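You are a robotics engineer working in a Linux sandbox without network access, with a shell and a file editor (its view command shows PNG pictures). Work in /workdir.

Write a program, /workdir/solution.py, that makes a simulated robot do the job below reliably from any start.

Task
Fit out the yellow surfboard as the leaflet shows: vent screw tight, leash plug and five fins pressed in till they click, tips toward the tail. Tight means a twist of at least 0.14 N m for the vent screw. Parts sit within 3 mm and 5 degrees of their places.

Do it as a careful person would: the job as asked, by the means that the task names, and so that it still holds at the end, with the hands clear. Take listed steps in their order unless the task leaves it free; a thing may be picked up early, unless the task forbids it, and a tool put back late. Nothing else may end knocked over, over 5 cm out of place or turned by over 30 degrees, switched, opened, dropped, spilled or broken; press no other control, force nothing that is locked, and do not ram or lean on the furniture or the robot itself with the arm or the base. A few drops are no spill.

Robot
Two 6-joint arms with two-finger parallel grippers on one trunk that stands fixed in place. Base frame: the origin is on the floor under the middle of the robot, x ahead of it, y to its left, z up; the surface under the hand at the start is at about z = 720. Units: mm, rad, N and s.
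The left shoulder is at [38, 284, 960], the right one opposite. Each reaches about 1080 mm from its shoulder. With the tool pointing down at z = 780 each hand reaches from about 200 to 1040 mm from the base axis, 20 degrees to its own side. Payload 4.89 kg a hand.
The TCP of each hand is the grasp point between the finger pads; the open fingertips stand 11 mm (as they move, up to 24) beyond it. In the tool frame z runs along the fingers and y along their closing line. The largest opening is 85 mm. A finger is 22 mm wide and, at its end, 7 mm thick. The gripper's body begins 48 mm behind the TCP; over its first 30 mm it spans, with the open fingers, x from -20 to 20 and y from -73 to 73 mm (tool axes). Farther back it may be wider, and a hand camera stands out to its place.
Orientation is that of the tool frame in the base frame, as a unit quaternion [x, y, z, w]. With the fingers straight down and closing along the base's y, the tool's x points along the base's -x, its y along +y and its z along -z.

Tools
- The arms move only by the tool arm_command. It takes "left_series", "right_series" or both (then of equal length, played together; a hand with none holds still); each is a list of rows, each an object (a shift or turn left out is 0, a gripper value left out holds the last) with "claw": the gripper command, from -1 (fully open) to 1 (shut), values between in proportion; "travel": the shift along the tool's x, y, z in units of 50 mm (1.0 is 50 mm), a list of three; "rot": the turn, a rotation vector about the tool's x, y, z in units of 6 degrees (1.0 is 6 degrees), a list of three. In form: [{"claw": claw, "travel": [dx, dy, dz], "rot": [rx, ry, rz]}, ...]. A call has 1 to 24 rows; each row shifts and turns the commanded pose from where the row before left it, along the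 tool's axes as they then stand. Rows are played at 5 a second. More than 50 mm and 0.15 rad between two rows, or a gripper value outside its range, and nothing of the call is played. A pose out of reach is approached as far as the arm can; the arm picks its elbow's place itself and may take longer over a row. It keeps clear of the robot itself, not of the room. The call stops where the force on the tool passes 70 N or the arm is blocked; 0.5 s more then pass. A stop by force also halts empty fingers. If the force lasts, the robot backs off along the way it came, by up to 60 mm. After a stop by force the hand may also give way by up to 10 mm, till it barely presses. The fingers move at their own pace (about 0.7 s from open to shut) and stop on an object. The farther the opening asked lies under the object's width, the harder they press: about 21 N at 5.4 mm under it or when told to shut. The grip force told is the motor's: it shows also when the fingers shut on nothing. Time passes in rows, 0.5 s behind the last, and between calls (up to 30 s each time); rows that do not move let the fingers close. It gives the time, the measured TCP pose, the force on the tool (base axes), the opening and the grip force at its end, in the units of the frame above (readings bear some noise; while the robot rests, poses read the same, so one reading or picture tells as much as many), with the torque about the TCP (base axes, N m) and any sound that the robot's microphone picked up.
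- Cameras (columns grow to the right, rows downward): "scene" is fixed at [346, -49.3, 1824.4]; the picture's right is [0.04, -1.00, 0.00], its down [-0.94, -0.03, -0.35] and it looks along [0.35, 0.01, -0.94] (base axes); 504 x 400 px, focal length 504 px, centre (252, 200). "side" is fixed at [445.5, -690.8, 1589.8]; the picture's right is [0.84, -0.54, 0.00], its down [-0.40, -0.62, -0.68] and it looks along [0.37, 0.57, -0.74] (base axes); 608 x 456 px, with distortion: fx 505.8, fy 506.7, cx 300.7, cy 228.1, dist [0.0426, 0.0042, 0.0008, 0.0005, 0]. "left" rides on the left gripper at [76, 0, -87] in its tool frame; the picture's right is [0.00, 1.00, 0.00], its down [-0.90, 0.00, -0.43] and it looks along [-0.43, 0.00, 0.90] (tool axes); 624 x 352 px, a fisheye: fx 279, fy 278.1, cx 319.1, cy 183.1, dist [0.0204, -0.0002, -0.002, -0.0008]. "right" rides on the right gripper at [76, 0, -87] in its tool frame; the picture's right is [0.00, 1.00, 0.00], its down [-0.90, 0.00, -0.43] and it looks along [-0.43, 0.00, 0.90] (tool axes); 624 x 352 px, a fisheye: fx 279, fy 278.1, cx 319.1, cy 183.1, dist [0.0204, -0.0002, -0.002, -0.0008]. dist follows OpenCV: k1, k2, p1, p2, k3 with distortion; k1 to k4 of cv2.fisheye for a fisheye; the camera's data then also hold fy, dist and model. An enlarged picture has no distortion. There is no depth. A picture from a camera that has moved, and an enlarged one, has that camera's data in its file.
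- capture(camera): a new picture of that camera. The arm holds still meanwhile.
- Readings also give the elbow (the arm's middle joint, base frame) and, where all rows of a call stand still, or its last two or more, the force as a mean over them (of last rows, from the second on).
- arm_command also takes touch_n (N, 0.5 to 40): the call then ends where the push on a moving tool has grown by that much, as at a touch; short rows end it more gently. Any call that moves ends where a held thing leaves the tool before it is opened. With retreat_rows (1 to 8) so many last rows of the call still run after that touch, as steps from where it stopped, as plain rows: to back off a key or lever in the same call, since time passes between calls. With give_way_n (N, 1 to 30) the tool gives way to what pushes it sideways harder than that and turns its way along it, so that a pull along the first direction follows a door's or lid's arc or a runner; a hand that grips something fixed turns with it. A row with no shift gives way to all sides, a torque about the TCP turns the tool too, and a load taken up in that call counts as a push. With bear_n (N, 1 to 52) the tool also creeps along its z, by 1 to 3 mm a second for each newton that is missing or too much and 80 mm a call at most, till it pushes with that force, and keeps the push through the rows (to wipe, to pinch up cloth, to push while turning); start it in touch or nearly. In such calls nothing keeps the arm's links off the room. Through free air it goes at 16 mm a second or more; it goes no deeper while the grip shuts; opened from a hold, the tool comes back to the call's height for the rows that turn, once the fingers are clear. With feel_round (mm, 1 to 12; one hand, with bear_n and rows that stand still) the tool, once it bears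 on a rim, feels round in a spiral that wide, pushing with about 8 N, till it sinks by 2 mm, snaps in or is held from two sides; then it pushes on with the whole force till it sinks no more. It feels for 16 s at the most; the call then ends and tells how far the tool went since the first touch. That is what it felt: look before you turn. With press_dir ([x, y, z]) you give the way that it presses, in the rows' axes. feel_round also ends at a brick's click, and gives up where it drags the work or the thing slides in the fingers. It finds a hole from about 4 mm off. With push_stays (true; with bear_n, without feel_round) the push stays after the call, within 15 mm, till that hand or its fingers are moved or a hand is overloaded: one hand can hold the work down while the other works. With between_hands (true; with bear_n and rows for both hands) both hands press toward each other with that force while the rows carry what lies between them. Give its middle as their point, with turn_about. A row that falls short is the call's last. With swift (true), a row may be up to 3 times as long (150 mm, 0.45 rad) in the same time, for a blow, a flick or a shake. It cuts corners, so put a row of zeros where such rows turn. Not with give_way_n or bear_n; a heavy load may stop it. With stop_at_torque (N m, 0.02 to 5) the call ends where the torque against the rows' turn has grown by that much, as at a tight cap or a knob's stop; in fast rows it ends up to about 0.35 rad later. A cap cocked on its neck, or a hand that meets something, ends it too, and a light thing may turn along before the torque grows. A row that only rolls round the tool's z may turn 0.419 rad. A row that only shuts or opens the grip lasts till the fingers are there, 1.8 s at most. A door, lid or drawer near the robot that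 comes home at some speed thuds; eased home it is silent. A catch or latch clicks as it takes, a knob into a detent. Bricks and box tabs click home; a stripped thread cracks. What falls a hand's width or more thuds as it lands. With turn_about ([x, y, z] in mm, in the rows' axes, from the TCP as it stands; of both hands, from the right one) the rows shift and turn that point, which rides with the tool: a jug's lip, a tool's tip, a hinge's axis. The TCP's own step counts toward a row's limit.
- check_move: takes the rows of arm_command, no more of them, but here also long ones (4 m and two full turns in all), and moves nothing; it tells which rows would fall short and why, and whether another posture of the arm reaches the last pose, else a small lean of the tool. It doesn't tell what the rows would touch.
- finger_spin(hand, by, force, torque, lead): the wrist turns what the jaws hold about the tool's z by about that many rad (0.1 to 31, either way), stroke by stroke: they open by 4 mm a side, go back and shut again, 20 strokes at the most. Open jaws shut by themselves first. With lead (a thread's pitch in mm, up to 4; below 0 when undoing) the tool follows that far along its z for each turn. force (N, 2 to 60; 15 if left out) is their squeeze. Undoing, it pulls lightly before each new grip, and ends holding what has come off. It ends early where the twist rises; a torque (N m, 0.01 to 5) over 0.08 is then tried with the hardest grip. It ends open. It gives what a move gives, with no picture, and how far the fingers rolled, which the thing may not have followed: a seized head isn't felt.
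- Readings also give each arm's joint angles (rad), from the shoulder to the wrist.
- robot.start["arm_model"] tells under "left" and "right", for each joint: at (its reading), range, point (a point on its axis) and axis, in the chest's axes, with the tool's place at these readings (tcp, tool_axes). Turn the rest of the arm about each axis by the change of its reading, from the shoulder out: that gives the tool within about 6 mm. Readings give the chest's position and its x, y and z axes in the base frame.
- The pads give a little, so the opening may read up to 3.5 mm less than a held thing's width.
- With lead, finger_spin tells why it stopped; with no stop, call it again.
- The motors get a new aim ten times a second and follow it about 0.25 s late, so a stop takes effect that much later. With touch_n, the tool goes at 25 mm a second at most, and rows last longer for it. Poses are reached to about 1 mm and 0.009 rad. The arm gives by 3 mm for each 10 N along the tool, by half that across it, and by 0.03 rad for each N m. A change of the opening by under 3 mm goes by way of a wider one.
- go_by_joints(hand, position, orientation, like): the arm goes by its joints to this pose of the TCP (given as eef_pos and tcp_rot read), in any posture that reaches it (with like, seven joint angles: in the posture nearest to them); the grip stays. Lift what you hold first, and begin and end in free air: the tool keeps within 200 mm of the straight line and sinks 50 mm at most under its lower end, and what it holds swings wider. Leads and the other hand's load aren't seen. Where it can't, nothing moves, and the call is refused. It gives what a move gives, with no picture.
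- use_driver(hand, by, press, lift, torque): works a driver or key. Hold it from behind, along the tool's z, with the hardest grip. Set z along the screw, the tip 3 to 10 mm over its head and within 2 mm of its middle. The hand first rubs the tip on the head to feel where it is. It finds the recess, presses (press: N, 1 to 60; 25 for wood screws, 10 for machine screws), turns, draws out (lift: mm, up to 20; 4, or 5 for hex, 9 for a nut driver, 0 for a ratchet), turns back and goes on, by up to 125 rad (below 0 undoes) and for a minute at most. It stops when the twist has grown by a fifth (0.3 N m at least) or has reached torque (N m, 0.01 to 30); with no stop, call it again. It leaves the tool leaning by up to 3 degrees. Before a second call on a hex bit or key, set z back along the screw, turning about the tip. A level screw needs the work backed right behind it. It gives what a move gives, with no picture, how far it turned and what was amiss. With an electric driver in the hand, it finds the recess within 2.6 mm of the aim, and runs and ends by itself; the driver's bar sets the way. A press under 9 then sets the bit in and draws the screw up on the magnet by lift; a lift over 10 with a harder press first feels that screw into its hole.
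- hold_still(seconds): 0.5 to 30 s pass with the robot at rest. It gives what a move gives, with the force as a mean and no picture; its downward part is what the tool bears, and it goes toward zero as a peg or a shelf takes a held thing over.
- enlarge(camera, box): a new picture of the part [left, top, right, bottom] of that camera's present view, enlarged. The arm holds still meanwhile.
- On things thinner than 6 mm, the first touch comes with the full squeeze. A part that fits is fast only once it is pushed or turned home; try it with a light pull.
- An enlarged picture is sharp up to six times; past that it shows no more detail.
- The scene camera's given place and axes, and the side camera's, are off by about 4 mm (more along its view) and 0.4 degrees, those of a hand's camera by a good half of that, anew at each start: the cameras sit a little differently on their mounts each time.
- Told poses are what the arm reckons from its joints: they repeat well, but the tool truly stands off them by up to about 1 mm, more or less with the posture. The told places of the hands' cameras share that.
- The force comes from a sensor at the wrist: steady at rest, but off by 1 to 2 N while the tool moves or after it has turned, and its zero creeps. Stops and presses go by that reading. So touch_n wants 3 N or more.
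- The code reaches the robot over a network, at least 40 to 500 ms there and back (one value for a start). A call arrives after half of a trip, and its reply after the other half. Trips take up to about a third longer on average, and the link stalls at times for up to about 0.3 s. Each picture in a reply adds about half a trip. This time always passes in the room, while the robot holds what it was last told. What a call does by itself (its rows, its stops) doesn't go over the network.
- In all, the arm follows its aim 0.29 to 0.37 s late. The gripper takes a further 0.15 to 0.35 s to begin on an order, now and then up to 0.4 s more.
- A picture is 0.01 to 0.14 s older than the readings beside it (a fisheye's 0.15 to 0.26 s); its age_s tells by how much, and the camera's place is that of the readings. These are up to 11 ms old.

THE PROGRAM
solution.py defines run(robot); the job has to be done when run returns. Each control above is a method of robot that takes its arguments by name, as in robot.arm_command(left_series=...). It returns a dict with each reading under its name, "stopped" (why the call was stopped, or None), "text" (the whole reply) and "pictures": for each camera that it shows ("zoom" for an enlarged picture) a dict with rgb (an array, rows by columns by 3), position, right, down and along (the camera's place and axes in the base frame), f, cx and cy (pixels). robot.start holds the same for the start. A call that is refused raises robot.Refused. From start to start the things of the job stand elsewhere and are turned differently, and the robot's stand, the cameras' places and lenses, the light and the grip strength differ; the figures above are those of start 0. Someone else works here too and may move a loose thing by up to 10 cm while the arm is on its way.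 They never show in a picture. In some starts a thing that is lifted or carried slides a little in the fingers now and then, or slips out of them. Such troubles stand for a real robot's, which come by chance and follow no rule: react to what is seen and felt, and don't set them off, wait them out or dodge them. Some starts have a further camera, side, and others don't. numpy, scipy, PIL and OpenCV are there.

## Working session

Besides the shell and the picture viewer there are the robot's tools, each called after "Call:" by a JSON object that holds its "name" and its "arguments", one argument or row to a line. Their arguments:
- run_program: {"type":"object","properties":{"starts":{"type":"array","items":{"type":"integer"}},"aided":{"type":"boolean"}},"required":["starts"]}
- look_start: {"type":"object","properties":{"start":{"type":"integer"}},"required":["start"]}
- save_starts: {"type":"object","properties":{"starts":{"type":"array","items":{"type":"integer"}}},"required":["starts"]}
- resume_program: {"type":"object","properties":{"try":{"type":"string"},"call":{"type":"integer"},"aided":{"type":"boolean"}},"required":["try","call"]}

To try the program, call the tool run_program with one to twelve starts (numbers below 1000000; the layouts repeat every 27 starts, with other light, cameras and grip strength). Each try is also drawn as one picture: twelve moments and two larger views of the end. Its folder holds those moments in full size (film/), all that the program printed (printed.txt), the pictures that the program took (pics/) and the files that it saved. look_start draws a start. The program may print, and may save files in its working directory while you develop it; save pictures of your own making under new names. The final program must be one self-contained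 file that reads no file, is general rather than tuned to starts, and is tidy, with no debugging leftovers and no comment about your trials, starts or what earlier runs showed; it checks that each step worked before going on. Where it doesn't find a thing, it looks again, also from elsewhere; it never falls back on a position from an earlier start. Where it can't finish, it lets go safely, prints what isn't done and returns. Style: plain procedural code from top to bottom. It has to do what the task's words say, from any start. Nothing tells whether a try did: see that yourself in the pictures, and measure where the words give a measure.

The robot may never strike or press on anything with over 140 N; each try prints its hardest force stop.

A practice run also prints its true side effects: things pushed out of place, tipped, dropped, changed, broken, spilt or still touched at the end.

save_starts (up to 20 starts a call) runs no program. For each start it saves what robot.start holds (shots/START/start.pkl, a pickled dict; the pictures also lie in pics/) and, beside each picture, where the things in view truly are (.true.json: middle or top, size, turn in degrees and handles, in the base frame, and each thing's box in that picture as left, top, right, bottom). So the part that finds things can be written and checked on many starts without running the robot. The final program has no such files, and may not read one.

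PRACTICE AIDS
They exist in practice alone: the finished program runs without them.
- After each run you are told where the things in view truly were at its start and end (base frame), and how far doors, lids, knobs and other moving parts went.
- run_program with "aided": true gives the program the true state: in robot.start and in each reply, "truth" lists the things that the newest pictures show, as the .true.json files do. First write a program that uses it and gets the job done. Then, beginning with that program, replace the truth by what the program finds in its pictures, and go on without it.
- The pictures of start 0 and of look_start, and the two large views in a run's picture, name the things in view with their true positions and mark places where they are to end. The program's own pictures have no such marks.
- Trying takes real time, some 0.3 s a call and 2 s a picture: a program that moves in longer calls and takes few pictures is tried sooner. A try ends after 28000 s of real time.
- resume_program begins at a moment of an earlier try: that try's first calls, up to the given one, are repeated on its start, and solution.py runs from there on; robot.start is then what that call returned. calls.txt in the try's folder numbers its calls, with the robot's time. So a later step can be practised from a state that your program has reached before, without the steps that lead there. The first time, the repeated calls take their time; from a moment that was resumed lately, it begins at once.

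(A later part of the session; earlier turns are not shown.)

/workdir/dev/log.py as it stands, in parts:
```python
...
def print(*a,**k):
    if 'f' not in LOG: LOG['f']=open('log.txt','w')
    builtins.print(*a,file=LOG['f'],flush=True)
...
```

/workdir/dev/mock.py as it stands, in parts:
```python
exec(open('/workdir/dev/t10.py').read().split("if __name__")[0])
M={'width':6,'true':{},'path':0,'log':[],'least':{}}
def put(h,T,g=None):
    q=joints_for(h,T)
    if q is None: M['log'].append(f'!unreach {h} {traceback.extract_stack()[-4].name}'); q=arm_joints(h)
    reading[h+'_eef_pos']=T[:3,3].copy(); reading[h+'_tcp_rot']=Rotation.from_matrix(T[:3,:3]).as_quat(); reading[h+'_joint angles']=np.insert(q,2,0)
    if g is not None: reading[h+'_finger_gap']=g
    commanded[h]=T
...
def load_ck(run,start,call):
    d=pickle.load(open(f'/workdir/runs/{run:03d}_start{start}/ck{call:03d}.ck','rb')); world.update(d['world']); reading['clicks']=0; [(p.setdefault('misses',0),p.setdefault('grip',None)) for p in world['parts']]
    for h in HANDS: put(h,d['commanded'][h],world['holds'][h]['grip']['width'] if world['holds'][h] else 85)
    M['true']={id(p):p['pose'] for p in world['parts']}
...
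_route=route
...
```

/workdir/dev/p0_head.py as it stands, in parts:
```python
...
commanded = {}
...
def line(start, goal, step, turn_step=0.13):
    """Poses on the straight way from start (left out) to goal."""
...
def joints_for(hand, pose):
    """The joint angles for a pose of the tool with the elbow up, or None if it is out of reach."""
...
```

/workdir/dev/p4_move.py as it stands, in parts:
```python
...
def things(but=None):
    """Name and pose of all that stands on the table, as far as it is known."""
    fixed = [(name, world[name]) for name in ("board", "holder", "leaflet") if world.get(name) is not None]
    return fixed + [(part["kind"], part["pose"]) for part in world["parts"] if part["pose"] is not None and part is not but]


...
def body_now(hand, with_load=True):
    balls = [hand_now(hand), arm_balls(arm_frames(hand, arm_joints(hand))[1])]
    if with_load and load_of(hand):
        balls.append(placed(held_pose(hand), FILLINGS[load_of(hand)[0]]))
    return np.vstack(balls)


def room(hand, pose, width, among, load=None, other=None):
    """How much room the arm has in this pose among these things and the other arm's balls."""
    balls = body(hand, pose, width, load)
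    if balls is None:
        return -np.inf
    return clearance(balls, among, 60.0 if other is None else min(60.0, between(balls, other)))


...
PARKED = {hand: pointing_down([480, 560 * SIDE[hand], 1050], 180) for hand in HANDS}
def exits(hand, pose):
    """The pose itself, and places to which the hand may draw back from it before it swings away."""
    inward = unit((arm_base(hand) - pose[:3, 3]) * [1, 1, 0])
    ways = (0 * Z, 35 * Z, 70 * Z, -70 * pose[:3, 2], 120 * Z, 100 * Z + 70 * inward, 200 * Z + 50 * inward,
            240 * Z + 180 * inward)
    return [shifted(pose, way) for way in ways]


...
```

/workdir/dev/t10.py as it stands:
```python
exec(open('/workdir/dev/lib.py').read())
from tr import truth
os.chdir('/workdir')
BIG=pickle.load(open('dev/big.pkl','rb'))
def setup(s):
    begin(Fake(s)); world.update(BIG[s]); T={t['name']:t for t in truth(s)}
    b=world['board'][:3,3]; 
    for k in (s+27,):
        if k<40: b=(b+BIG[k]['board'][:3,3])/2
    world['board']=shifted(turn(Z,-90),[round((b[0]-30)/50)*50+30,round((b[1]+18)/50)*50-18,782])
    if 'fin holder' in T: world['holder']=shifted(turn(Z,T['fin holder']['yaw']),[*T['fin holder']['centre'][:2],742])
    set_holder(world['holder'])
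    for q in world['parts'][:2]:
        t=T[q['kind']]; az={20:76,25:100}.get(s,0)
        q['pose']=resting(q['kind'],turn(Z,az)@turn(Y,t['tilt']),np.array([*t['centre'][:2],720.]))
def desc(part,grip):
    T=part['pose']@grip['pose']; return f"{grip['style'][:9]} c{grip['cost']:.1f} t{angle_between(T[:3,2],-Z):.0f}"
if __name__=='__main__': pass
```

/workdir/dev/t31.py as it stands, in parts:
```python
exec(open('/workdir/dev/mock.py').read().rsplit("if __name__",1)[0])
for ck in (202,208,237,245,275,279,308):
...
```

```bash
cd /workdir/runs; for s in 138 140 141; do grep -B7 "does not find" 027_start$s/log.txt | cut -c1-330 | grep -v " reg "; echo; done; for s in 134 137; do grep -B4 -A9 "fingers missed" 027_start$s/log.txt | cut -c1-170 | grep -v "candidates\|-- step"; echo; done
```

```text
[659s #204]   fit v033_sight share 0.86 [923.5, 320.6, 818.6] yaw-91 tilt0.4 vs guess [-0.4, -0.0, 0.9] [0.2, 0.2, -0.8] 0.1s 
[662s #207]   fit v034_sight share 0.93 [924.3, 321.2, 807.3] yaw-90 tilt0.6 vs guess [0.9, 0.2, -0.5] [-0.0, -0.7, 0.2] 0.1s 
[665s #208]   lined up left off [0.2, 1.0, 17.3] F[-0.0, -1.0, -1.0] gap 6.0 34.4N clicks 4
[667s #209]    move left 4 STOP off [0.2, 0.9, 13.5] F[-0.0, 0.0, 0.0] gap 6.0 34.5N clicks 4 
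[685s #210]    move left FEEL  off [1.6, 3.2, 7.9] F[-0.0, -3.0, 8.0] gap 6.0 34.3N clicks 4 ['the left tool went since the first touch: [1.3, 0.3, -5.5]']
Setback: the large fin does not find its socket.

[568s #191]   fit v032_sight share 0.86 [635.2, 246.8, 819.2] yaw-90 tilt1.1 vs guess [0.2, 0.4, 2.1] [-0.0, 1.3, -0.0] 0.2s 
[570s #194]   fit v033_sight share 0.91 [634.2, 246.3, 807.7] yaw-90 tilt0.3 vs guess [0.3, 0.3, 0.1] [0.3, -0.2, 0.1] 0.1s 
[574s #196]   lined up left off [-0.1, 1.0, 16.8] F[-0.0, 1.0, 0.0] gap 5.9 30.7N clicks 3
[575s #197]    move left 4 STOP off [-0.3, 1.1, 15.6] F[0.0, 2.0, -3.0] gap 5.9 30.2N clicks 4 ['heard: snap']
[580s #198]    move left FEEL STOP off [-0.1, 0.9, 15.5] F[0.0, 0.0, -0.0] gap 5.9 30.6N clicks 4 ['the left tool went since the first touch: [-0.2, 0.2, -0.1]', 'stopped in row 5 (left hand): it sank and bears again, or is held from two sides; the commanded pose is now the measured one']
[581s #199]    move left   off [0.1, 1.6, 35.3] F[0.0, 0.0, -1.0] gap 5.9 30.7N clicks 4 ['heard: pop']
Setback: the medium fin does not find its socket.

[589s #204]   fit v034_sight share 0.92 [589.3, 321.4, 815.2] yaw-92 tilt0.5 vs guess [0.7, -0.3, -1.0] [0.0, 0.4, -1.1] 0.1s 
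[590s #207]   fit v035_sight share 0.93 [589.1, 322.4, 805.6] yaw-91 tilt0.1 vs guess [-0.0, 0.4, 0.4] [-0.2, 0.2, 0.2] 0.1s 
[593s #209]   lined up right off [0.5, 0.4, 17.4] F[-0.0, 0.0, -0.0] gap 6.4 27.8N clicks 5
[595s #210]    move right 4 STOP off [-0.1, 0.7, 13.2] F[-0.0, 0.0, 1.0] gap 6.4 28.4N clicks 5 
[600s #211]    move right FEEL STOP off [-1.7, 1.5, 7.7] F[-0.0, 0.0, 0.0] gap 6.4 28.1N clicks 5 ['the right tool went since the first touch: [-1.4, -0.5, -5.7]', 'stopped in row 5 (right hand): it sank and bears again, or is held from two sides; the commanded pose is now the measured one']
Setback: the large fin does not find its socket.

[376s #87]   fit v014_measure share 0.96 [718.0, -269.4, 733.0] yaw-5 tilt0.1 vs guess [0.0, -0.7, 0.0] [-0.1, -0.0, -5.0] 0.4s 
[376s #87] grip leash plug right axial w32 cost 0.1 tilt 0 at [0.0, 0.0, 14.4] 0.5s
[383s #90]   confirm v015_confirm share 0.97 [-0.1, 0.1, -0.1] 
[388s #92]    move right 5   F[-1.0, -1.0, 0.0] gap 47.6 0.0N clicks 0 
Setback: the fingers missed the leash plug.
[398s #99]   fit v016_measure share 0.00 None vs guess   0.4s 
[398s #99]   fit v017_measure share 0.00 None vs guess   0.3s 
[417s #106]   fit v018_measure share 0.92 [715.9, -353.8, 732.7] yaw0 tilt1.5 vs guess [-0.6, 0.7, -0.3] [0.7, 1.4, 0.0] 0.4s 
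[417s #106]   fit v019_measure share 0.91 [716.1, -353.8, 732.6] yaw0 tilt0.2 vs guess [-0.4, 0.7, -0.4] [0.1, 0.1, 0.1] 0.4s 
[417s #106] grip leash plug right axial w32 cost 0.1 tilt 0 at [0.0, 0.0, 14.4] 0.5s
[425s #109]   confirm v020_confirm share 0.96 [0.2, 0.5, -0.1] 
[430s #111]    move right 5   F[0.0, 0.0, 0.0] gap 48.1 0.1N clicks 0 

[88s #37] grip vent screw right axial w27 cost 0.1 tilt 0 at [0.0, 0.0, 14.7] 1.3s
[99s #40]   confirm v006_confirm share 0.95 [0.2, 0.6, -0.3] 
[103s #42]    move right 5   F[-0.0, 0.0, 0.0] gap 43.3 0.1N clicks 0 
Setback: the fingers missed the vent screw.
[113s #49]   fit v007_measure share 0.21 [867.5, -156.0, 735.0] yaw149 tilt55.1 vs guess [-19.9, -21.0, 5.0] [-1.0, -55.4, -26.6] 0.4s 
[113s #49]   fit v008_measure share 0.19 [867.6, -158.5, 732.5] yaw154 tilt48.0 vs guess [-1.1, -4.1, 2.3] [-0.0, 0.0, -25.6] 0.3s 
[129s #55]   fit v009_measure share 0.94 [874.2, -204.9, 729.7] yaw-121 tilt53.8 vs guess [0.1, -0.5, -0.6] [7.4, 5.0, -6.6] 0.4s 
[129s #55]   fit v010_measure share 0.88 [874.6, -205.0, 728.6] yaw-108 tilt48.2 vs guess [0.5, -0.6, -1.7] [0.1, -0.1, -2.8] 0.4s 
[129s #55] grip vent screw right axial w27 cost 0.3 tilt 48 at [0.0, 0.0, 14.7] 1.1s
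[139s #58]   confirm v011_confirm share 0.91 [0.2, 0.9, 0.4] 
[143s #60]    move right 5   F[0.0, 0.0, -0.0] gap 35.1 0.2N clicks 0 
```

```bash
cd /workdir/dev; sed -n '/FITTED 5/,$p' ../runs/027_start143/log.txt | cut -c1-160 | grep -v " reg " | head -24; tail -3 ../runs/027_start143/calls.txt; ls ../runs/027_start143/*.ck | tail -2; sed -n 60,158p p0_head.py
```

```text
[636s #230] == FITTED 5
[636s #230] -- step 6 large fin real 1064s
[636s #230] grip large fin right faces w6 cost 0.6 tilt 0 at [2.8, 0.0, 32.3] 0.2s
[644s #233]   confirm v042_confirm share 0.57 [-0.4, 1.5, -0.7] 
[647s #235]    move right 5   F[-0.0, -0.0, 0.0] gap 20.0 0.1N clicks 5 
[650s #237]    move right 9   F[0.0, -3.0, -2.0] gap 6.8 36.5N clicks 5 
[650s #237]   holds right  F[0.0, -3.0, -2.0] gap 6.8 36.5N clicks 5
[650s #237] -- step 6 large fin real 1081s
[650s #237] insert right large fin
[657s #238]   route left [503.4, 221.8, 893.0] yaw-160 tilt140.4 43 4.2s
[672s #240]   watch from [-240.0, -86.0, 118.0] 4.7s
[672s #242]   fit v043_sight share 0.80 [634.9, 267.6, 817.0] yaw-88 tilt0.8 vs guess [0.9, -2.2, 2.2] [0.3, -0.6, 1.8] 0.1s 
[674s #245]   fit v044_sight share 0.73 [634.4, 271.4, 805.5] yaw-90 tilt0.2 vs guess [0.2, 0.5, 0.0] [0.2, 0.0, -0.2] 0.1s 
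[676s #247]   lined up right off [-0.4, 0.2, 16.3] F[-0.0, -0.0, -2.0] gap 6.8 37.6N clicks 5
[678s #248]    move right 4 STOP off [-0.4, 0.7, 13.6] F[0.0, 0.0, 1.0] gap 6.8 37.3N clicks 5 
[688s #249]    move right FEEL STOP off [0.8, 1.4, -0.3] F[0.0, 1.0, 1.0] gap 6.5 37.8N clicks 6 ['the right tool went since the first touch: [1.1, 0.8, -13.8]'
[691s #254]   fit v045_withdraw share 0.83 [633.8, 269.6, 780.5] yaw-90 tilt1.2 vs guess [-0.9, -0.0, -1.1] [-0.9, 0.8, -0.2] 0.1s 
[691s #254] -- step 6 large fin real 1170s
[691s #254] == FITTED 6
[696s #255]   route right [480.0, -560.0, 1050.0] yaw180 tilt180.0 None 7.9s
Setback: no clear way for the right hand.
[696s #255]   route right [480.0, -560.0, 1050.0] yaw180 tilt180.0 None 10.0s
Setback: no clear way for the right hand.
[696s #255]   route right [480.0, -560.0, 1050.0] yaw180 tilt180.0 None 7.7s
253 691.4 s enlarge
254 691.6 s enlarge
255 696.3 s arm_command
../runs/027_start143/ck237.ck
../runs/027_start143/ck254.ck


def apply(pose, points):
    return np.asarray(points, float) @ pose[:3, :3].T + pose[:3, 3]


def frame(position, z_axis, y_hint):
    """The pose with this z axis whose y axis comes nearest to the hint."""
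    z_axis = unit(z_axis)
    x_axis = unit(np.cross(y_hint, z_axis))
    return make_pose(position, np.stack([x_axis, np.cross(z_axis, x_axis), z_axis], 1))


def heading(degrees):
    return np.array([np.cos(np.radians(degrees)), np.sin(np.radians(degrees)), 0.0])


def bearing(azimuth, elevation):
    return np.cos(np.radians(elevation)) * heading(azimuth) + np.sin(np.radians(elevation)) * Z


def difference(a, b):
    """Shift and rotation vector, in base axes, that take pose a to pose b."""
    return b[:3, 3] - a[:3, 3], Rotation.from_matrix(b[:3, :3] @ a[:3, :3].T).as_rotvec()


def apart(a, b):
    shift, twist = difference(a, b)
    return np.linalg.norm(shift), np.degrees(np.linalg.norm(twist))


def angle_between(a, b):
    return np.degrees(np.arccos(np.clip(unit(a) @ unit(b), -1, 1)))


def line(start, goal, step, turn_step=0.13):
    """Poses on the straight way from start (left out) to goal."""
    shift, twist = difference(start, goal)
    count = int(max(1, np.ceil(np.linalg.norm(shift) / step), np.ceil(np.linalg.norm(twist) / turn_step)))
    return [make_pose(start[:3, 3] + shift * k / count,
                      Rotation.from_rotvec(twist * k / count).as_matrix() @ start[:3, :3])
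            for k in range(1, count + 1)]


# ---------------------------------------------------------------- arm kinematics

UPPER_ARM, FOREARM, WRIST_ASIDE, WRIST_AHEAD, WRIST_TO_TCP = 425.0, 392.0, 134.0, 100.0, 242.0
# Base turn, shoulder, elbow, wrist pitch, wrist yaw, roll; with a margin to the stops and singularities.
JOINT_LOW = np.array([-1.9, -1.2, 0.15, -1.0, 0.3, -2.9])
JOINT_HIGH = np.array([1.9, 1.8, 2.6, 4.6, 2.84, 2.9])


def arm_base(hand):
    return np.array([60.0, 420.0 * SIDE[hand], 960.0])


def joints_for(hand, pose):
    """The joint angles for a pose of the tool with the elbow up, or None if it is out of reach."""
    side = SIDE[hand]
    tool_x, tool_z = pose[:3, 0], pose[:3, 2]
    wx, wy, wz = pose[:3, 3] - WRIST_TO_TCP * tool_z - arm_base(hand)
    radius = np.hypot(wx, wy)
    if radius < 2 * WRIST_ASIDE:
        return None
    azimuth = np.arctan2(wy, wx) + side * np.arcsin(WRIST_ASIDE / radius)
    c, s = np.cos(azimuth), np.sin(azimuth)
    pitch = np.arctan2(-(tool_z[0] * c + tool_z[1] * s), -tool_z[2])
    yaw = np.pi / 2 + side * np.arcsin(np.clip(tool_z[1] * c - tool_z[0] * s, -1, 1))
    ahead = np.array([c * np.cos(pitch), s * np.cos(pitch), -np.sin(pitch)])
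    roll = -side * np.arctan2(pose[:3, 1] @ ahead, -tool_x @ ahead)
    out = wx * c + wy * s - WRIST_AHEAD * np.cos(pitch)
    up = wz + WRIST_AHEAD * np.sin(pitch)
    bend = (out ** 2 + up ** 2 - UPPER_ARM ** 2 - FOREARM ** 2) / (2 * UPPER_ARM * FOREARM)
    if abs(bend) > 1:
        return None
    elbow = np.arccos(bend)
    shoulder = np.arctan2(out, up) - np.arctan2(FOREARM * np.sin(elbow), UPPER_ARM + FOREARM * np.cos(elbow))
    joints = np.array([-side * azimuth, shoulder, elbow, shoulder + elbow - pitch, yaw, roll])
    return joints if np.all((joints > JOINT_LOW) & (joints < JOINT_HIGH)) else None


def arm_frames(hand, joints):
    """The tool's pose and the corner points of the arm, from the shoulder to the flange."""
    side = SIDE[hand]
    base_turn, shoulder, elbow, wrist, yaw, roll = joints
    out = np.array([np.cos(base_turn), -side * np.sin(base_turn), 0.0])
    inward = -side * np.array([-out[1], out[0], 0.0])
    pitch = shoulder + elbow - wrist
    ahead = out * np.cos(pitch) - Z * np.sin(pitch)
    tool_z = (-Z * np.cos(pitch) - out * np.sin(pitch)) * np.sin(yaw) + inward * np.cos(yaw)
    tool_x = -ahead * np.cos(roll) + side * np.cross(tool_z, ahead) * np.sin(roll)
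    at_elbow = arm_base(hand) + UPPER_ARM * (out * np.sin(shoulder) + Z * np.cos(shoulder))
    at_wrist = at_elbow + FOREARM * (out * np.sin(shoulder + elbow) + Z * np.cos(shoulder + elbow))
    centre = at_wrist + WRIST_ASIDE * inward + WRIST_AHEAD * ahead
    corners = np.array([arm_base(hand) + 138 * inward, at_elbow + 138 * inward, at_elbow + 7 * inward,
                        at_wrist + 7 * inward, at_wrist + WRIST_ASIDE * inward, centre, centre + 100 * tool_z])
    rotation = np.stack([tool_x, np.cross(tool_z, tool_x), tool_z], 1)
    return make_pose(centre + WRIST_TO_TCP * tool_z, rotation), corners
```

View /workdir/runs/027_start143/film.png

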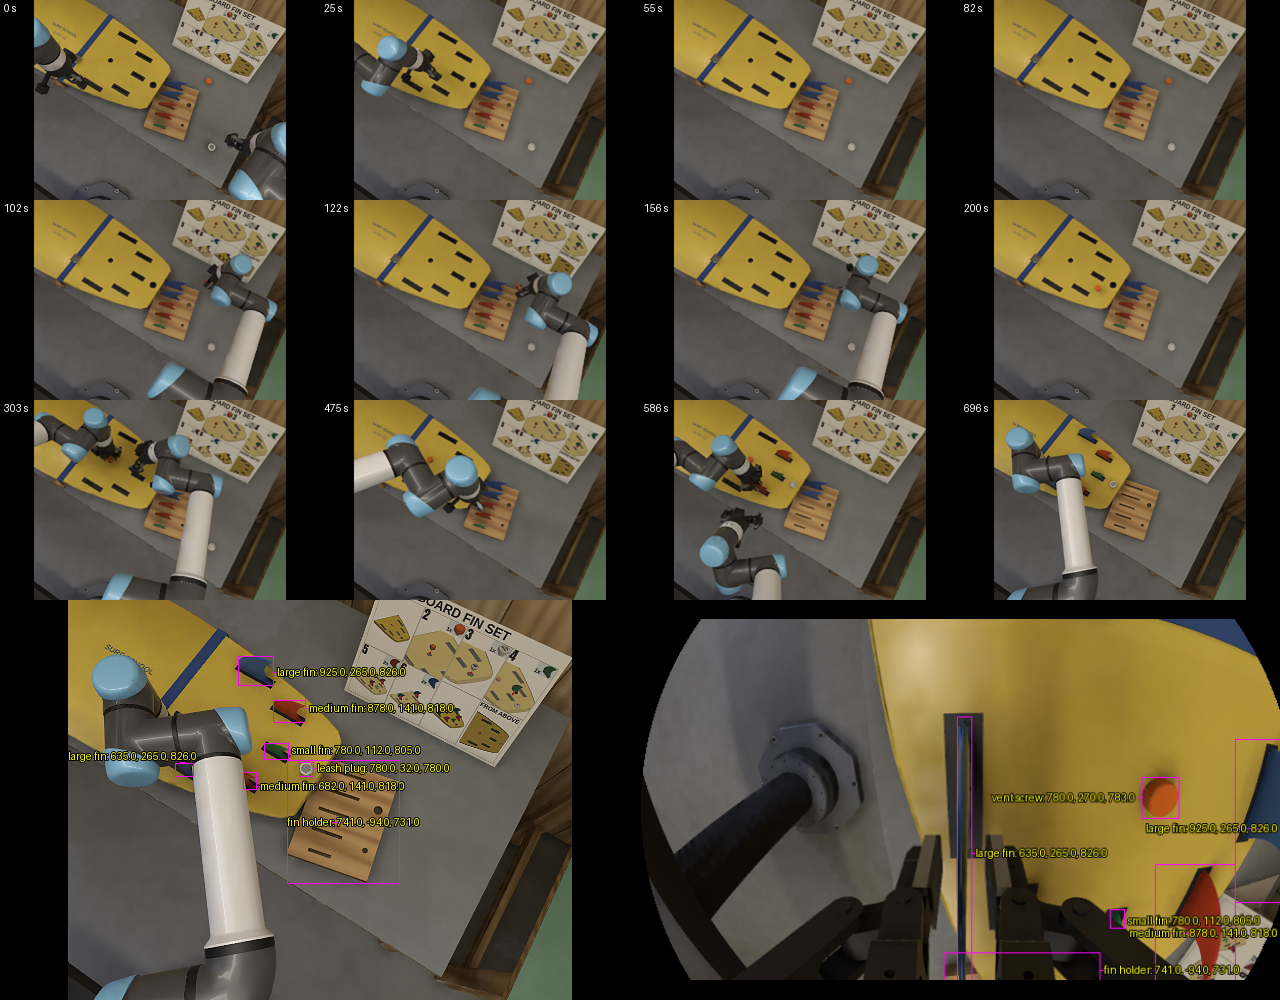

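```bash
cd /workdir/dev; cat > t45.py <<'EOF'
exec(open('/workdir/dev/mock.py').read().rsplit("if __name__",1)[0])
load_ck(27,143,254); put('left',PARKED['left'],85); put('right',commanded['right'],20)
h='right'; T=commanded[h]; print(pr(T),joints_for(h,T),joints_for(h,PARKED[h]))
among=things(); other=body_now('left'); here=room(h,T,20,among,None,other); print('here',here)
for o in exits(h,T): print((o-T)[:3,3].round(),joints_for(h,o),round(room(h,o,20,among,None,other),1),np.min([room(h,p,20,among,None,other) for p in line(T,o,15)]).round(1))
t=time.time(); r=_route(h,PARKED[h],20); print(r and len(r),time.time()-t)
EOF
python3 t45.py
```

```text
[635.7 270.9 873.7] x[ 0.01  1.   -0.01] z[-0.01 -0.01 -1.  ] [0.73 1.23 0.3  1.52 1.57 2.31] [-0.63 -0.14  1.94  1.8   1.57 -0.63]
here 7.036672077997789
[0. 0. 0.] [0.73 1.23 0.3  1.52 1.57 2.31] 7.0 7.0
[ 0.  0. 35.] None -inf -inf
[ 0.  0. 70.] None -inf -inf
[ 1.  1. 70.] None -inf -inf
[  0.   0. 120.] None -inf -inf
[-45. -54. 100.] [0.71 0.89 0.71 1.58 1.57 2.3 ] 60.0 2.3
[-32. -38. 200.] None -inf -inf
[-115. -138.  240.] [0.69 0.54 0.94 1.47 1.57 2.27] 60.0 2.2
None 5.969087362289429
```

```bash
cd /workdir/dev; python3 t29.py 025 | tail -9; cat > t46.py <<'EOF'
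import sys; sys.argv=['x','027']
exec(open('/workdir/dev/t29.py').read().split("K={")[0])
for r in sorted([r for r in R if r['step']>=3 and r['first'] is not None],key=lambda r:(r['step']>4,r['first'][2])):
    print(r['st'][-3:],r['step'],r['hand'],'aim',r['aim'][:2],'first',r['first'],'end',r['end'],'seen',r['seen'])
EOF
python3 t46.py
```

```text
small [(-1, 1), (0, 8), (2, 1), (11, 1), (12, 1)]
    touch 2 aim [-0.15 -0.4 ] [0.25 0.2 ] end [0.45 0.3 ]
    clean 10 aim [ 0.06 -0.05] [0.31 0.22] end [0.13 0.13]
med [(-1, 1), (0, 14), (1, 1), (4, 1), (11, 1), (12, 1), (13, 3), (14, 2)]
    touch 7 aim [-0.21 -0.2 ] [0.23 0.32] end [0.04 0.54]
    clean 17 aim [-0.06 -0.  ] [0.24 0.33] end [0.35 0.37]
large [(-1, 2), (0, 8), (12, 4), (13, 9), (14, 2), (15, 2), (16, 1)]
    touch 18 aim [-0.06  0.03] [0.32 0.37] end [0.24 0.71]
    clean 10 aim [0.1  0.26] [0.3  0.33] end [0.3  0.93]
141 3 l aim [-0.2  0.3] first [ 0.2  0.6 -0.6] end [ 0.2  0.6 -0.6] seen [-0.3  0.8 -1. ]
137 3 l aim [0.1 0.6] first [ 0.5  0.6 -0. ] end [ 0.5  0.6 -0. ] seen [ 0.4  0.5 -0.2]
137 4 l aim [-0.1  0.9] first [0.5 0.4 0.1] end [0.5 0.4 0.1] seen [0.3 0.5 0.2]
133 3 l aim [0.2 0.8] first [-0.3  0.4  0.2] end [-0.3  0.4  0.2] seen [-0.3  0.2 -0.1]
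140 4 l aim [-0.1  0.3] first [-0.1 -0.1  0.2] end [-0.1 -0.1  0.2] seen [-0.5  0.3  0.4]
141 4 r aim [0.2 0. ] first [-0.  -0.6  0.2] end [-0.  -0.6  0.2] seen [-0.3 -0.1 -0.9]
143 3 l aim [-0.3  0.5] first [0.2 0.5 0.2] end [0.2 0.5 0.2] seen [0.1 0.3 0. ]
135 4 l aim [0.1 0.2] first [-0.1 -0.2  0.4] end [-0.1 -0.2  0.4] seen [-0.5  0.2 -0.1]
143 4 l aim [0.2 0.5] first [-0.2 -0.1  0.4] end [-0.2 -0.1  0.4] seen [-0.4  0.3 -0.1]
132 4 l aim [-0.1  0.7] first [-0.1 -0.5  0.5] end [-0.1 -0.5  0.5] seen [-0.6  0.2  0.2]
136 4 l aim [0.4 0.4] first [-0.2 -0.2  0.8] end [-0.2 -0.2  0.8] seen [0.3 0.5 0.1]
135 3 l aim [-0.5  0.5] first [-0.6  0.5  1. ] end [-0.3  0.  -0.1] seen [-0.4  0.3 -0.2]
134 3 l aim [0.6 0.5] first [0.  0.4 1.4] end [-0.3  0.4  0. ] seen [-0.3  0.4 -0.2]
142 4 l aim [-0.4  1. ] first [0.2 0.5 1.7] end [ 0.1 -0.1  0.5] seen [-0.3  0.4  0.2]
133 4 l aim [-0.3  1.1] first [0.  0.7 1.8] end [-0.3  0.5  0.5] seen [-0.3  0.3 -0.2]
134 4 l aim [0.4 0.9] first [0.4 0.6 1.9] end [-0.2  0.2  0.7] seen [-0.4  0.4  0.4]
140 3 l aim [-0.2  0.5] first [-0.5  0.3  3.3] end [-0.4  0.2  0.4] seen [-0.3  0.2 -0.1]
139 3 l aim [-0.1  0.8] first [-0.3  0.4  6.5] end [-0.4  0.1  0.4] seen [-0.4  0.2  0. ]
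139 4 r aim [-0.2  0.7] first [-0.3 -0.4 12.4] end [ 0.3 -1.2  0.5] seen [-0.2 -0.  -0.3]
132 3 l aim [0.2 0.3] first [ 0.1  0.3 12.6] end [-0.6  0.2  0.2] seen [ 0.2  0.5 -0.1]
138 3 l aim [-0.7  0.3] first [-0.8  0.3 13.2] end [ 0.5  0.4 -0.5] seen [-0.5  0.3 -0.2]
138 4 l aim [-0.4  0.9] first [ 0.1  1.  13.7] end [ 1.5  0.1 -0.3] seen [-0.5  0.3 -0.1]
136 3 l aim [-0.   0.5] first [ 0.4  0.6 14.3] end [-0.7 -0.   0.1] seen [-0.6  0.1 -0. ]
142 3 l aim [-0.2  1. ] first [-0.1  1.1 14.4] end [-0.9  0.3  0.5] seen [ 0.3  0.3 -0. ]
140 4 l aim [-0.1  1. ] first [-0.3  1.1 15.6] end [-0.3  1.1 15.6] seen None
142 5 l aim [0.2 0.6] first [ 0.2  0.6 -0.1] end [ 0.2  0.6 -0.1] seen [ 0.2  0.4 -0.5]
136 6 l aim [0.3 0.5] first [0.4 1.1 0.1] end [0.4 1.1 0.1] seen [ 0.4  0.6 -0.8]
138 6 l aim [-0.   0.5] first [0.5 0.5 0.2] end [0.5 0.5 0.2] seen [ 0.5  0.5 -0.6]
143 5 l aim [0.4 0.9] first [0.7 1.2 0.6] end [ 0.9  0.9 -0.5] seen [ 0.1  0.6 -0.7]
132 5 l aim [0.2 0.7] first [0.3 0.3 0.8] end [-0.1  0.3 -0.6] seen [-0.1  0.4 -0.2]
133 6 r aim [0.5 1. ] first [0.7 0.7 0.8] end [0.7 0.7 0.8] seen [-0.1  0.7  0.1]
140 6 l aim [-0.2  1.1] first [0.3 0.8 3.8] end [0.5 1.4 0. ] seen [ 0.7  0.4 -0.7]
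137 6 r aim [0.2 1.2] first [0.9 0.8 6.6] end [ 1.2  1.4 -0.6] seen [ 0.7  0.7 -1.1]
139 5 l aim [-0.2  1. ] first [ 0.6  0.8 11. ] end [ 0.4  0.2 -0.2] seen [ 0.1  0.4 -0.1]
135 6 r aim [0.2 1.1] first [ 0.8  0.6 11.2] end [ 0.9  0.3 -0.7] seen [ 0.1  0.4 -0.8]
134 5 l aim [-0.6  0.7] first [ 0.1  0.5 11.4] end [-0.4  0.   0.1] seen [-0.2  0.4 -0.2]
140 5 l aim [0.1 0.7] first [-0.5 -0.1 11.4] end [-0.8 -0.2 -0.2] seen [-0.1  0.4 -0.3]
137 5 l aim [-0.   0.9] first [ 0.5  0.7 11.5] end [ 0.9  0.8 -0.6] seen [-0.4  0.3 -0.5]
142 6 r aim [0.4 0.4] first [ 0.1  0.8 13. ] end [ 1.1  1.1 -0.8] seen [-0.1  0.3 -1.3]
141 6 r aim [0.5 0.4] first [-0.1  0.7 13.2] end None seen None
135 5 l aim [-0.2  0.7] first [-0.2  0.5 13.4] end [ 0.5  0.8 -0.2] seen [ 0.2  0.5 -0.6]
138 5 l aim [-0.1  0.4] first [-0.   0.5 13.4] end [ 1.5  0.6 -0.5] seen [-0.8  0.3 -0.4]
141 6 r aim [0.3 0.5] first [ 0.1  0.6 13.4] end [-2.2 -0.5 -0.8] seen [0.3 0.7 0.8]
138 5 l aim [0.2 1. ] first [ 0.2  0.9 13.5] end None seen None
139 6 r aim [0.3 1.3] first [ 0.4  1.2 13.5] end [-1.   2.4 -0.1] seen [ 0.9  0.3 -0.3]
143 6 r aim [-0.4  0.2] first [-0.4  0.7 13.6] end [ 0.8  1.4 -0.3] seen [-0.9 -0.  -1.1]
132 6 l aim [-0.7  1. ] first [-0.   0.8 13.8] end [ 0.6  1.9 -0.6] seen [-0.4  0.2 -1.1]
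136 5 l aim [-0.6  1. ] first [-0.   0.  13.8] end [-1.1  1.2 -0.9] seen [ 0.4  0.6 -0.4]
133 5 l aim [0.1 0.8] first [ 0.   1.5 13.9] end [-0.5  1.6  0.4] seen [ 0.4  0.6 -0.3]
141 5 l aim [-0.   0.4] first [ 0.6  1.3 14.3] end [-0.8  1.2  0.4] seen [-0.3  0.2  0. ]
134 6 l aim [0.5 0.5] first [ 0.5  0.6 14.8] end [-0.5  1.3  0.7] seen [ 0.2  0.4 -0.4]
```

```bash
cd /workdir/dev; wc -l p*.py; cat p4_move.py
```

```text
  158 p0_head.py
  134 p1_io.py
  139 p2_shapes.py
  261 p3_fit.py
  251 p4_move.py
  152 p5_find.py
  267 p6_locate.py
  283 p7_plan.py
  332 p8_handle.py
   82 p9_run.py
 2059 total


# ---------------------------------------------------------------- keeping clear of things

SPOKES = unit([spoke for spoke in product((-1, 0, 1), repeat=3) if any(spoke)])


def solid(*corner_sets):
    """A convex body, as planes that touch it from all sides and a ball round it."""
    corners = np.vstack(corner_sets)
    normals = np.vstack([np.unique(ConvexHull(corners).equations[:, :3].round(2), axis=0), SPOKES])
    normals, centre = unit(normals), (corners.min(0) + corners.max(0)) / 2
    return normals, (corners @ normals.T).max(0), centre, np.linalg.norm(corners - centre, axis=1).max()


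def make_solids(kind):
    if kind in ROUNDS:
        return [solid(piece) for piece in SHAPES[kind]]
    return [solid(*SHAPES[kind][first:last]) for first, last in ((0, 1), (1, 4), (4, 8), (8, 12))]


def make_filling(kind):
    """Balls that stand in for a part while it is carried."""
    if kind in ROUNDS:
        radius, height, shank, length = ROUNDS[kind]
        rims = [ring(radius - 4, 4, 10), ring(radius - 4, height - 4, 10), ring(shank - 4, 4 - length, 6)]
        return np.column_stack([np.vstack(rims), np.full(26, 4.0)])
    tab, height = FINS[kind]
    bars = [bar([4 - tab / 2, 0, 4 - TAB_DEPTH], [tab / 2 - 4, 0, 4 - TAB_DEPTH], 4, 2.5)]
    for z in np.linspace(4, height - 2, 8):
        front, rear = blade_edges(kind, z)
        bars.append(bar([min(front + 4, rear - 4), 0, z], [rear - 4, 0, z], 4, 3))
    return np.vstack(bars)


SOLIDS = {kind: make_solids(kind) for kind in SHAPES}
SOLIDS["board"] = [solid(BOARD_OUTLINE, BOARD_OUTLINE - 31 * Z, plate(800, 300, TABLE_Z - DECK_Z) - 750 * X),
                   solid(*STRAP, *(piece + 10 * Z for piece in STRAP))]
SOLIDS["holder"] = [solid(plate(*HOLDER_SIZE, 0), plate(*HOLDER_SIZE, TABLE_Z - HOLDER_TOP))]
SOLIDS["leaflet"] = [solid(sheet([-8, 305], [-220, 220]) - 8 * X, [[200, -220, 0], [200, 220, 0]])]
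FILLINGS = {kind: make_filling(kind) for kind in SHAPES}


def things(but=None):
    """Name and pose of all that stands on the table, as far as it is known."""
    fixed = [(name, world[name]) for name in ("board", "holder", "leaflet") if world.get(name) is not None]
    return fixed + [(part["kind"], part["pose"]) for part in world["parts"] if part["pose"] is not None and part is not but]


def clearance(balls, among, least=60.0):
    """The smallest distance of the balls from the table and from these things, up to a limit."""
    least = min(least, (balls[:, 2] - balls[:, 3]).min() - TABLE_Z)
    for name, pose in among:
        local = (balls[:, :3] - pose[:3, 3]) @ pose[:3, :3]
        for normals, offsets, centre, radius in SOLIDS[name]:
            near = ((local - centre) ** 2).sum(1) < (balls[:, 3] + radius + max(least, 0)) ** 2
            if near.any():
                least = min(least, ((local[near] @ normals.T - offsets).max(1) - balls[near, 3]).min())
    return least


def between(balls, others):
    return (cdist(balls[:, :3], others[:, :3]) - balls[:, 3:] - others[:, 3]).min()


def body(hand, pose, width, load=None):
    """Balls of the arm, the hand and its load (kind, pose in the hand); None where the arm cannot take the pose."""
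    joints = joints_for(hand, pose)
    if joints is None:
        return None
    balls, corners = placed(pose, hand_balls(round(width))), arm_frames(hand, joints)[1]
    if between(balls, bar(corners[2], corners[3], 50)) < 30:
        return None
    return np.vstack([balls, arm_balls(corners)] + ([placed(pose @ load[1], FILLINGS[load[0]])] if load else []))


def load_of(hand):
    part = world["holds"][hand]
    return (part["kind"], inverse(part["grip"]["pose"])) if part else None


def held_pose(hand):
    return tool_pose(hand) @ load_of(hand)[1]


def body_now(hand, with_load=True):
    balls = [hand_now(hand), arm_balls(arm_frames(hand, arm_joints(hand))[1])]
    if with_load and load_of(hand):
        balls.append(placed(held_pose(hand), FILLINGS[load_of(hand)[0]]))
    return np.vstack(balls)


def room(hand, pose, width, among, load=None, other=None):
    """How much room the arm has in this pose among these things and the other arm's balls."""
    balls = body(hand, pose, width, load)
    if balls is None:
        return -np.inf
    return clearance(balls, among, 60.0 if other is None else min(60.0, between(balls, other)))


# ---------------------------------------------------------------- moving

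def pointing_down(position, camera_azimuth):
    return frame(position, -Z, np.cross(-Z, heading(camera_azimuth)))


LEVERS = np.array([800, 700, 550, 300, 250, 90])  # about how far the hand moves for one rad of each joint
PARKED = {hand: pointing_down([480, 560 * SIDE[hand], 1050], 180) for hand in HANDS}


def exits(hand, pose):
    """The pose itself, and places to which the hand may draw back from it before it swings away."""
    inward = unit((arm_base(hand) - pose[:3, 3]) * [1, 1, 0])
    ways = (0 * Z, 35 * Z, 70 * Z, -70 * pose[:3, 2], 120 * Z, 100 * Z + 70 * inward, 200 * Z + 50 * inward,
            240 * Z + 180 * inward)
    return [shifted(pose, way) for way in ways]


def detours(hand, start, goal):
    """Endless postures round about the straight swing between two postures, with the tool in front of the robot."""
    draw = np.random.default_rng(0)
    while True:
        joints = start + draw.uniform() * (goal - start) + draw.normal(size=6) * [0.35, 0.3, 0.4, 0.6, 0.5, 0.8]
        pose = arm_frames(hand, joints)[0]
        x, y, z = pose[:3, 3]
        if np.all((joints > JOINT_LOW) & (joints < JOINT_HIGH)) and 330 < x < 1100 and abs(y) < 750 and z < 1350:
            yield pose


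def shortest_way(lengths, first, last, passable, patience):
    """The stops on the shortest way whose legs are passable, or None. first and last: the cost to begin or end at each stop."""
    to_go = last
    for _ in range(3):
        to_go = np.minimum(last, (lengths + to_go).min(1))
    queue, reached = sorted((first[k] + to_go[k], first[k], [k]) for k in np.flatnonzero(first + to_go < np.inf)), set()
    while queue and patience:
        _, cost, way = heappop(queue)
        if way[-1] in reached:
            continue
        patience -= 1
        if len(way) == 1 or passable(*way[-2:]):
            if last[way[-1]] < np.inf:
                return way
            reached.add(way[-1])
            for k in np.flatnonzero(lengths[way[-1]] + to_go < np.inf):
                heappush(queue, (cost + lengths[way[-1], k] + to_go[k], cost + lengths[way[-1], k], way + [k]))
    return None


def route(hand, goal, width):
    """A clear path for the hand from where it is to the goal, or None."""
    among, load, other = things(), load_of(hand), body_now(OTHER[hand])
    start, step = commanded[hand], 32 if load else 44

    def free(poses, needed):
        return all(room(hand, pose, width, among, load, other) >= needed for pose in poses)

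    def ways_out(end):
        here = room(hand, end, width, among, load, other)
        return [out for out in exits(hand, end) if free([out], margin) and free(line(end, out, 15), min(margin, here) - 2)]

    def passable(one, another):
        swing = postures[another] - postures[one]
        count = int(np.abs(swing) @ LEVERS / min(step, 2 * margin)) + 2
        shares = sorted(np.arange(1, count) / count, key=lambda share: (round(share * count) % 4, abs(share - 0.5)))
        return free((arm_frames(hand, postures[one] + share * swing)[0] for share in shares), margin)

    def leg(one, another):
        return line(one, another, step) + [another] if apart(one, another)[0] > 1 else []

    for margin, extra in product((18, 9) if load else (30, 15, 6), (0, 60)):
        outs, intos = ways_out(start), ways_out(goal)
        if not outs or not intos:
            continue
        spare = islice(detours(hand, joints_for(hand, outs[0]), joints_for(hand, intos[0])), 12 * extra)
        poses = outs + intos + list(islice((pose for pose in spare if free([pose], margin + 10)), extra))
        postures = np.array([joints_for(hand, pose) for pose in poses])
        first, last = np.full((2, len(poses)), np.inf)
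        first[:len(outs)] = [apart(start, out)[0] for out in outs]
        last[len(outs):len(outs + intos)] = [apart(goal, into)[0] for into in intos]
        way = shortest_way(300 * cdist(postures, postures, "chebyshev") + 30, first, last, passable, 1000)
        if way:
            swings = [joint_line(hand, postures[one], postures[another], step) + [poses[another]] for one, another in zip(way, way[1:])]
            return leg(start, poses[way[0]]) + sum(swings, []) + leg(poses[way[-1]], goal)
    return None


def check_hold(hand):
    """Raises Trouble if the part that the hand held has left it."""
    part = world["holds"][hand]
    if part and gap(hand) < 1.5:
        world["holds"][hand] = None
        part.update(pose=None, sure=False, near=tool_pose(hand)[:3, 3])
        raise Trouble(f"the {part['kind']} left the fingers")


def move(robot, hand, path, width=None, **options):
    """Moves one hand. Gives True if a touch that was asked for ended the move; other stops are Trouble."""
    stopped = follow(robot, {hand: path}, None if width is None else {hand: width}, **options)
    if stopped and "left the tool" in stopped:
        set_fingers(robot, hand, 0)
    for each in HANDS:
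        check_hold(each)
    if stopped and not options:
        raise Trouble(f"the {hand} hand was stopped: {stopped}")
    return bool(stopped)


def glide(robot, hand, goal, step=20.0, width=None):
    """Moves straight through free air."""
    move(robot, hand, line(commanded[hand], goal, step) + [goal], width)
    arrive(robot, hand)


def arrive(robot, hand):
    """Brings the commanded pose in line with the measured one; a hand that is held up stops pushing."""
    shift, twist = difference(commanded[hand], tool_pose(hand))
    if np.linalg.norm(shift) > 8:
        if np.linalg.norm(force(hand)) > 10:
            move(robot, hand, line(commanded[hand], tool_pose(hand), 20))
        raise Trouble(f"the {hand} hand fell short")
    commanded[hand] = make_pose(commanded[hand][:3, 3] + 0.6 * shift,
                                Rotation.from_rotvec(0.6 * twist).as_matrix() @ commanded[hand][:3, :3])


def travel(robot, hand, goal, width=None):
    """Takes the hand to a pose along a clear path; the other arm makes way if it has to."""
    if width is not None and width < gap(hand) - 3:
        set_fingers(robot, hand, width)
    widest, other = max(gap(hand), width or 0), OTHER[hand]
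    there = body(hand, goal, widest, load_of(hand))
    if there is None:
        raise Trouble(f"the {hand} hand cannot get there")
    yields = not world["holds"][other] and not parked(other) and goal is not PARKED[hand]
    path = None if between(there, body_now(other)) < (25 if yields else 3) else route(hand, goal, widest)
    if path is None and yields:
        park(robot, other)
        path = route(hand, goal, widest)
    if path is None:
        raise Trouble(f"no clear way for the {hand} hand")
    move(robot, hand, path, width)
    arrive(robot, hand)


def parked(hand):
    return apart(tool_pose(hand), PARKED[hand])[0] < 10


def park(robot, hand):
    if not parked(hand):
        travel(robot, hand, PARKED[hand])
```

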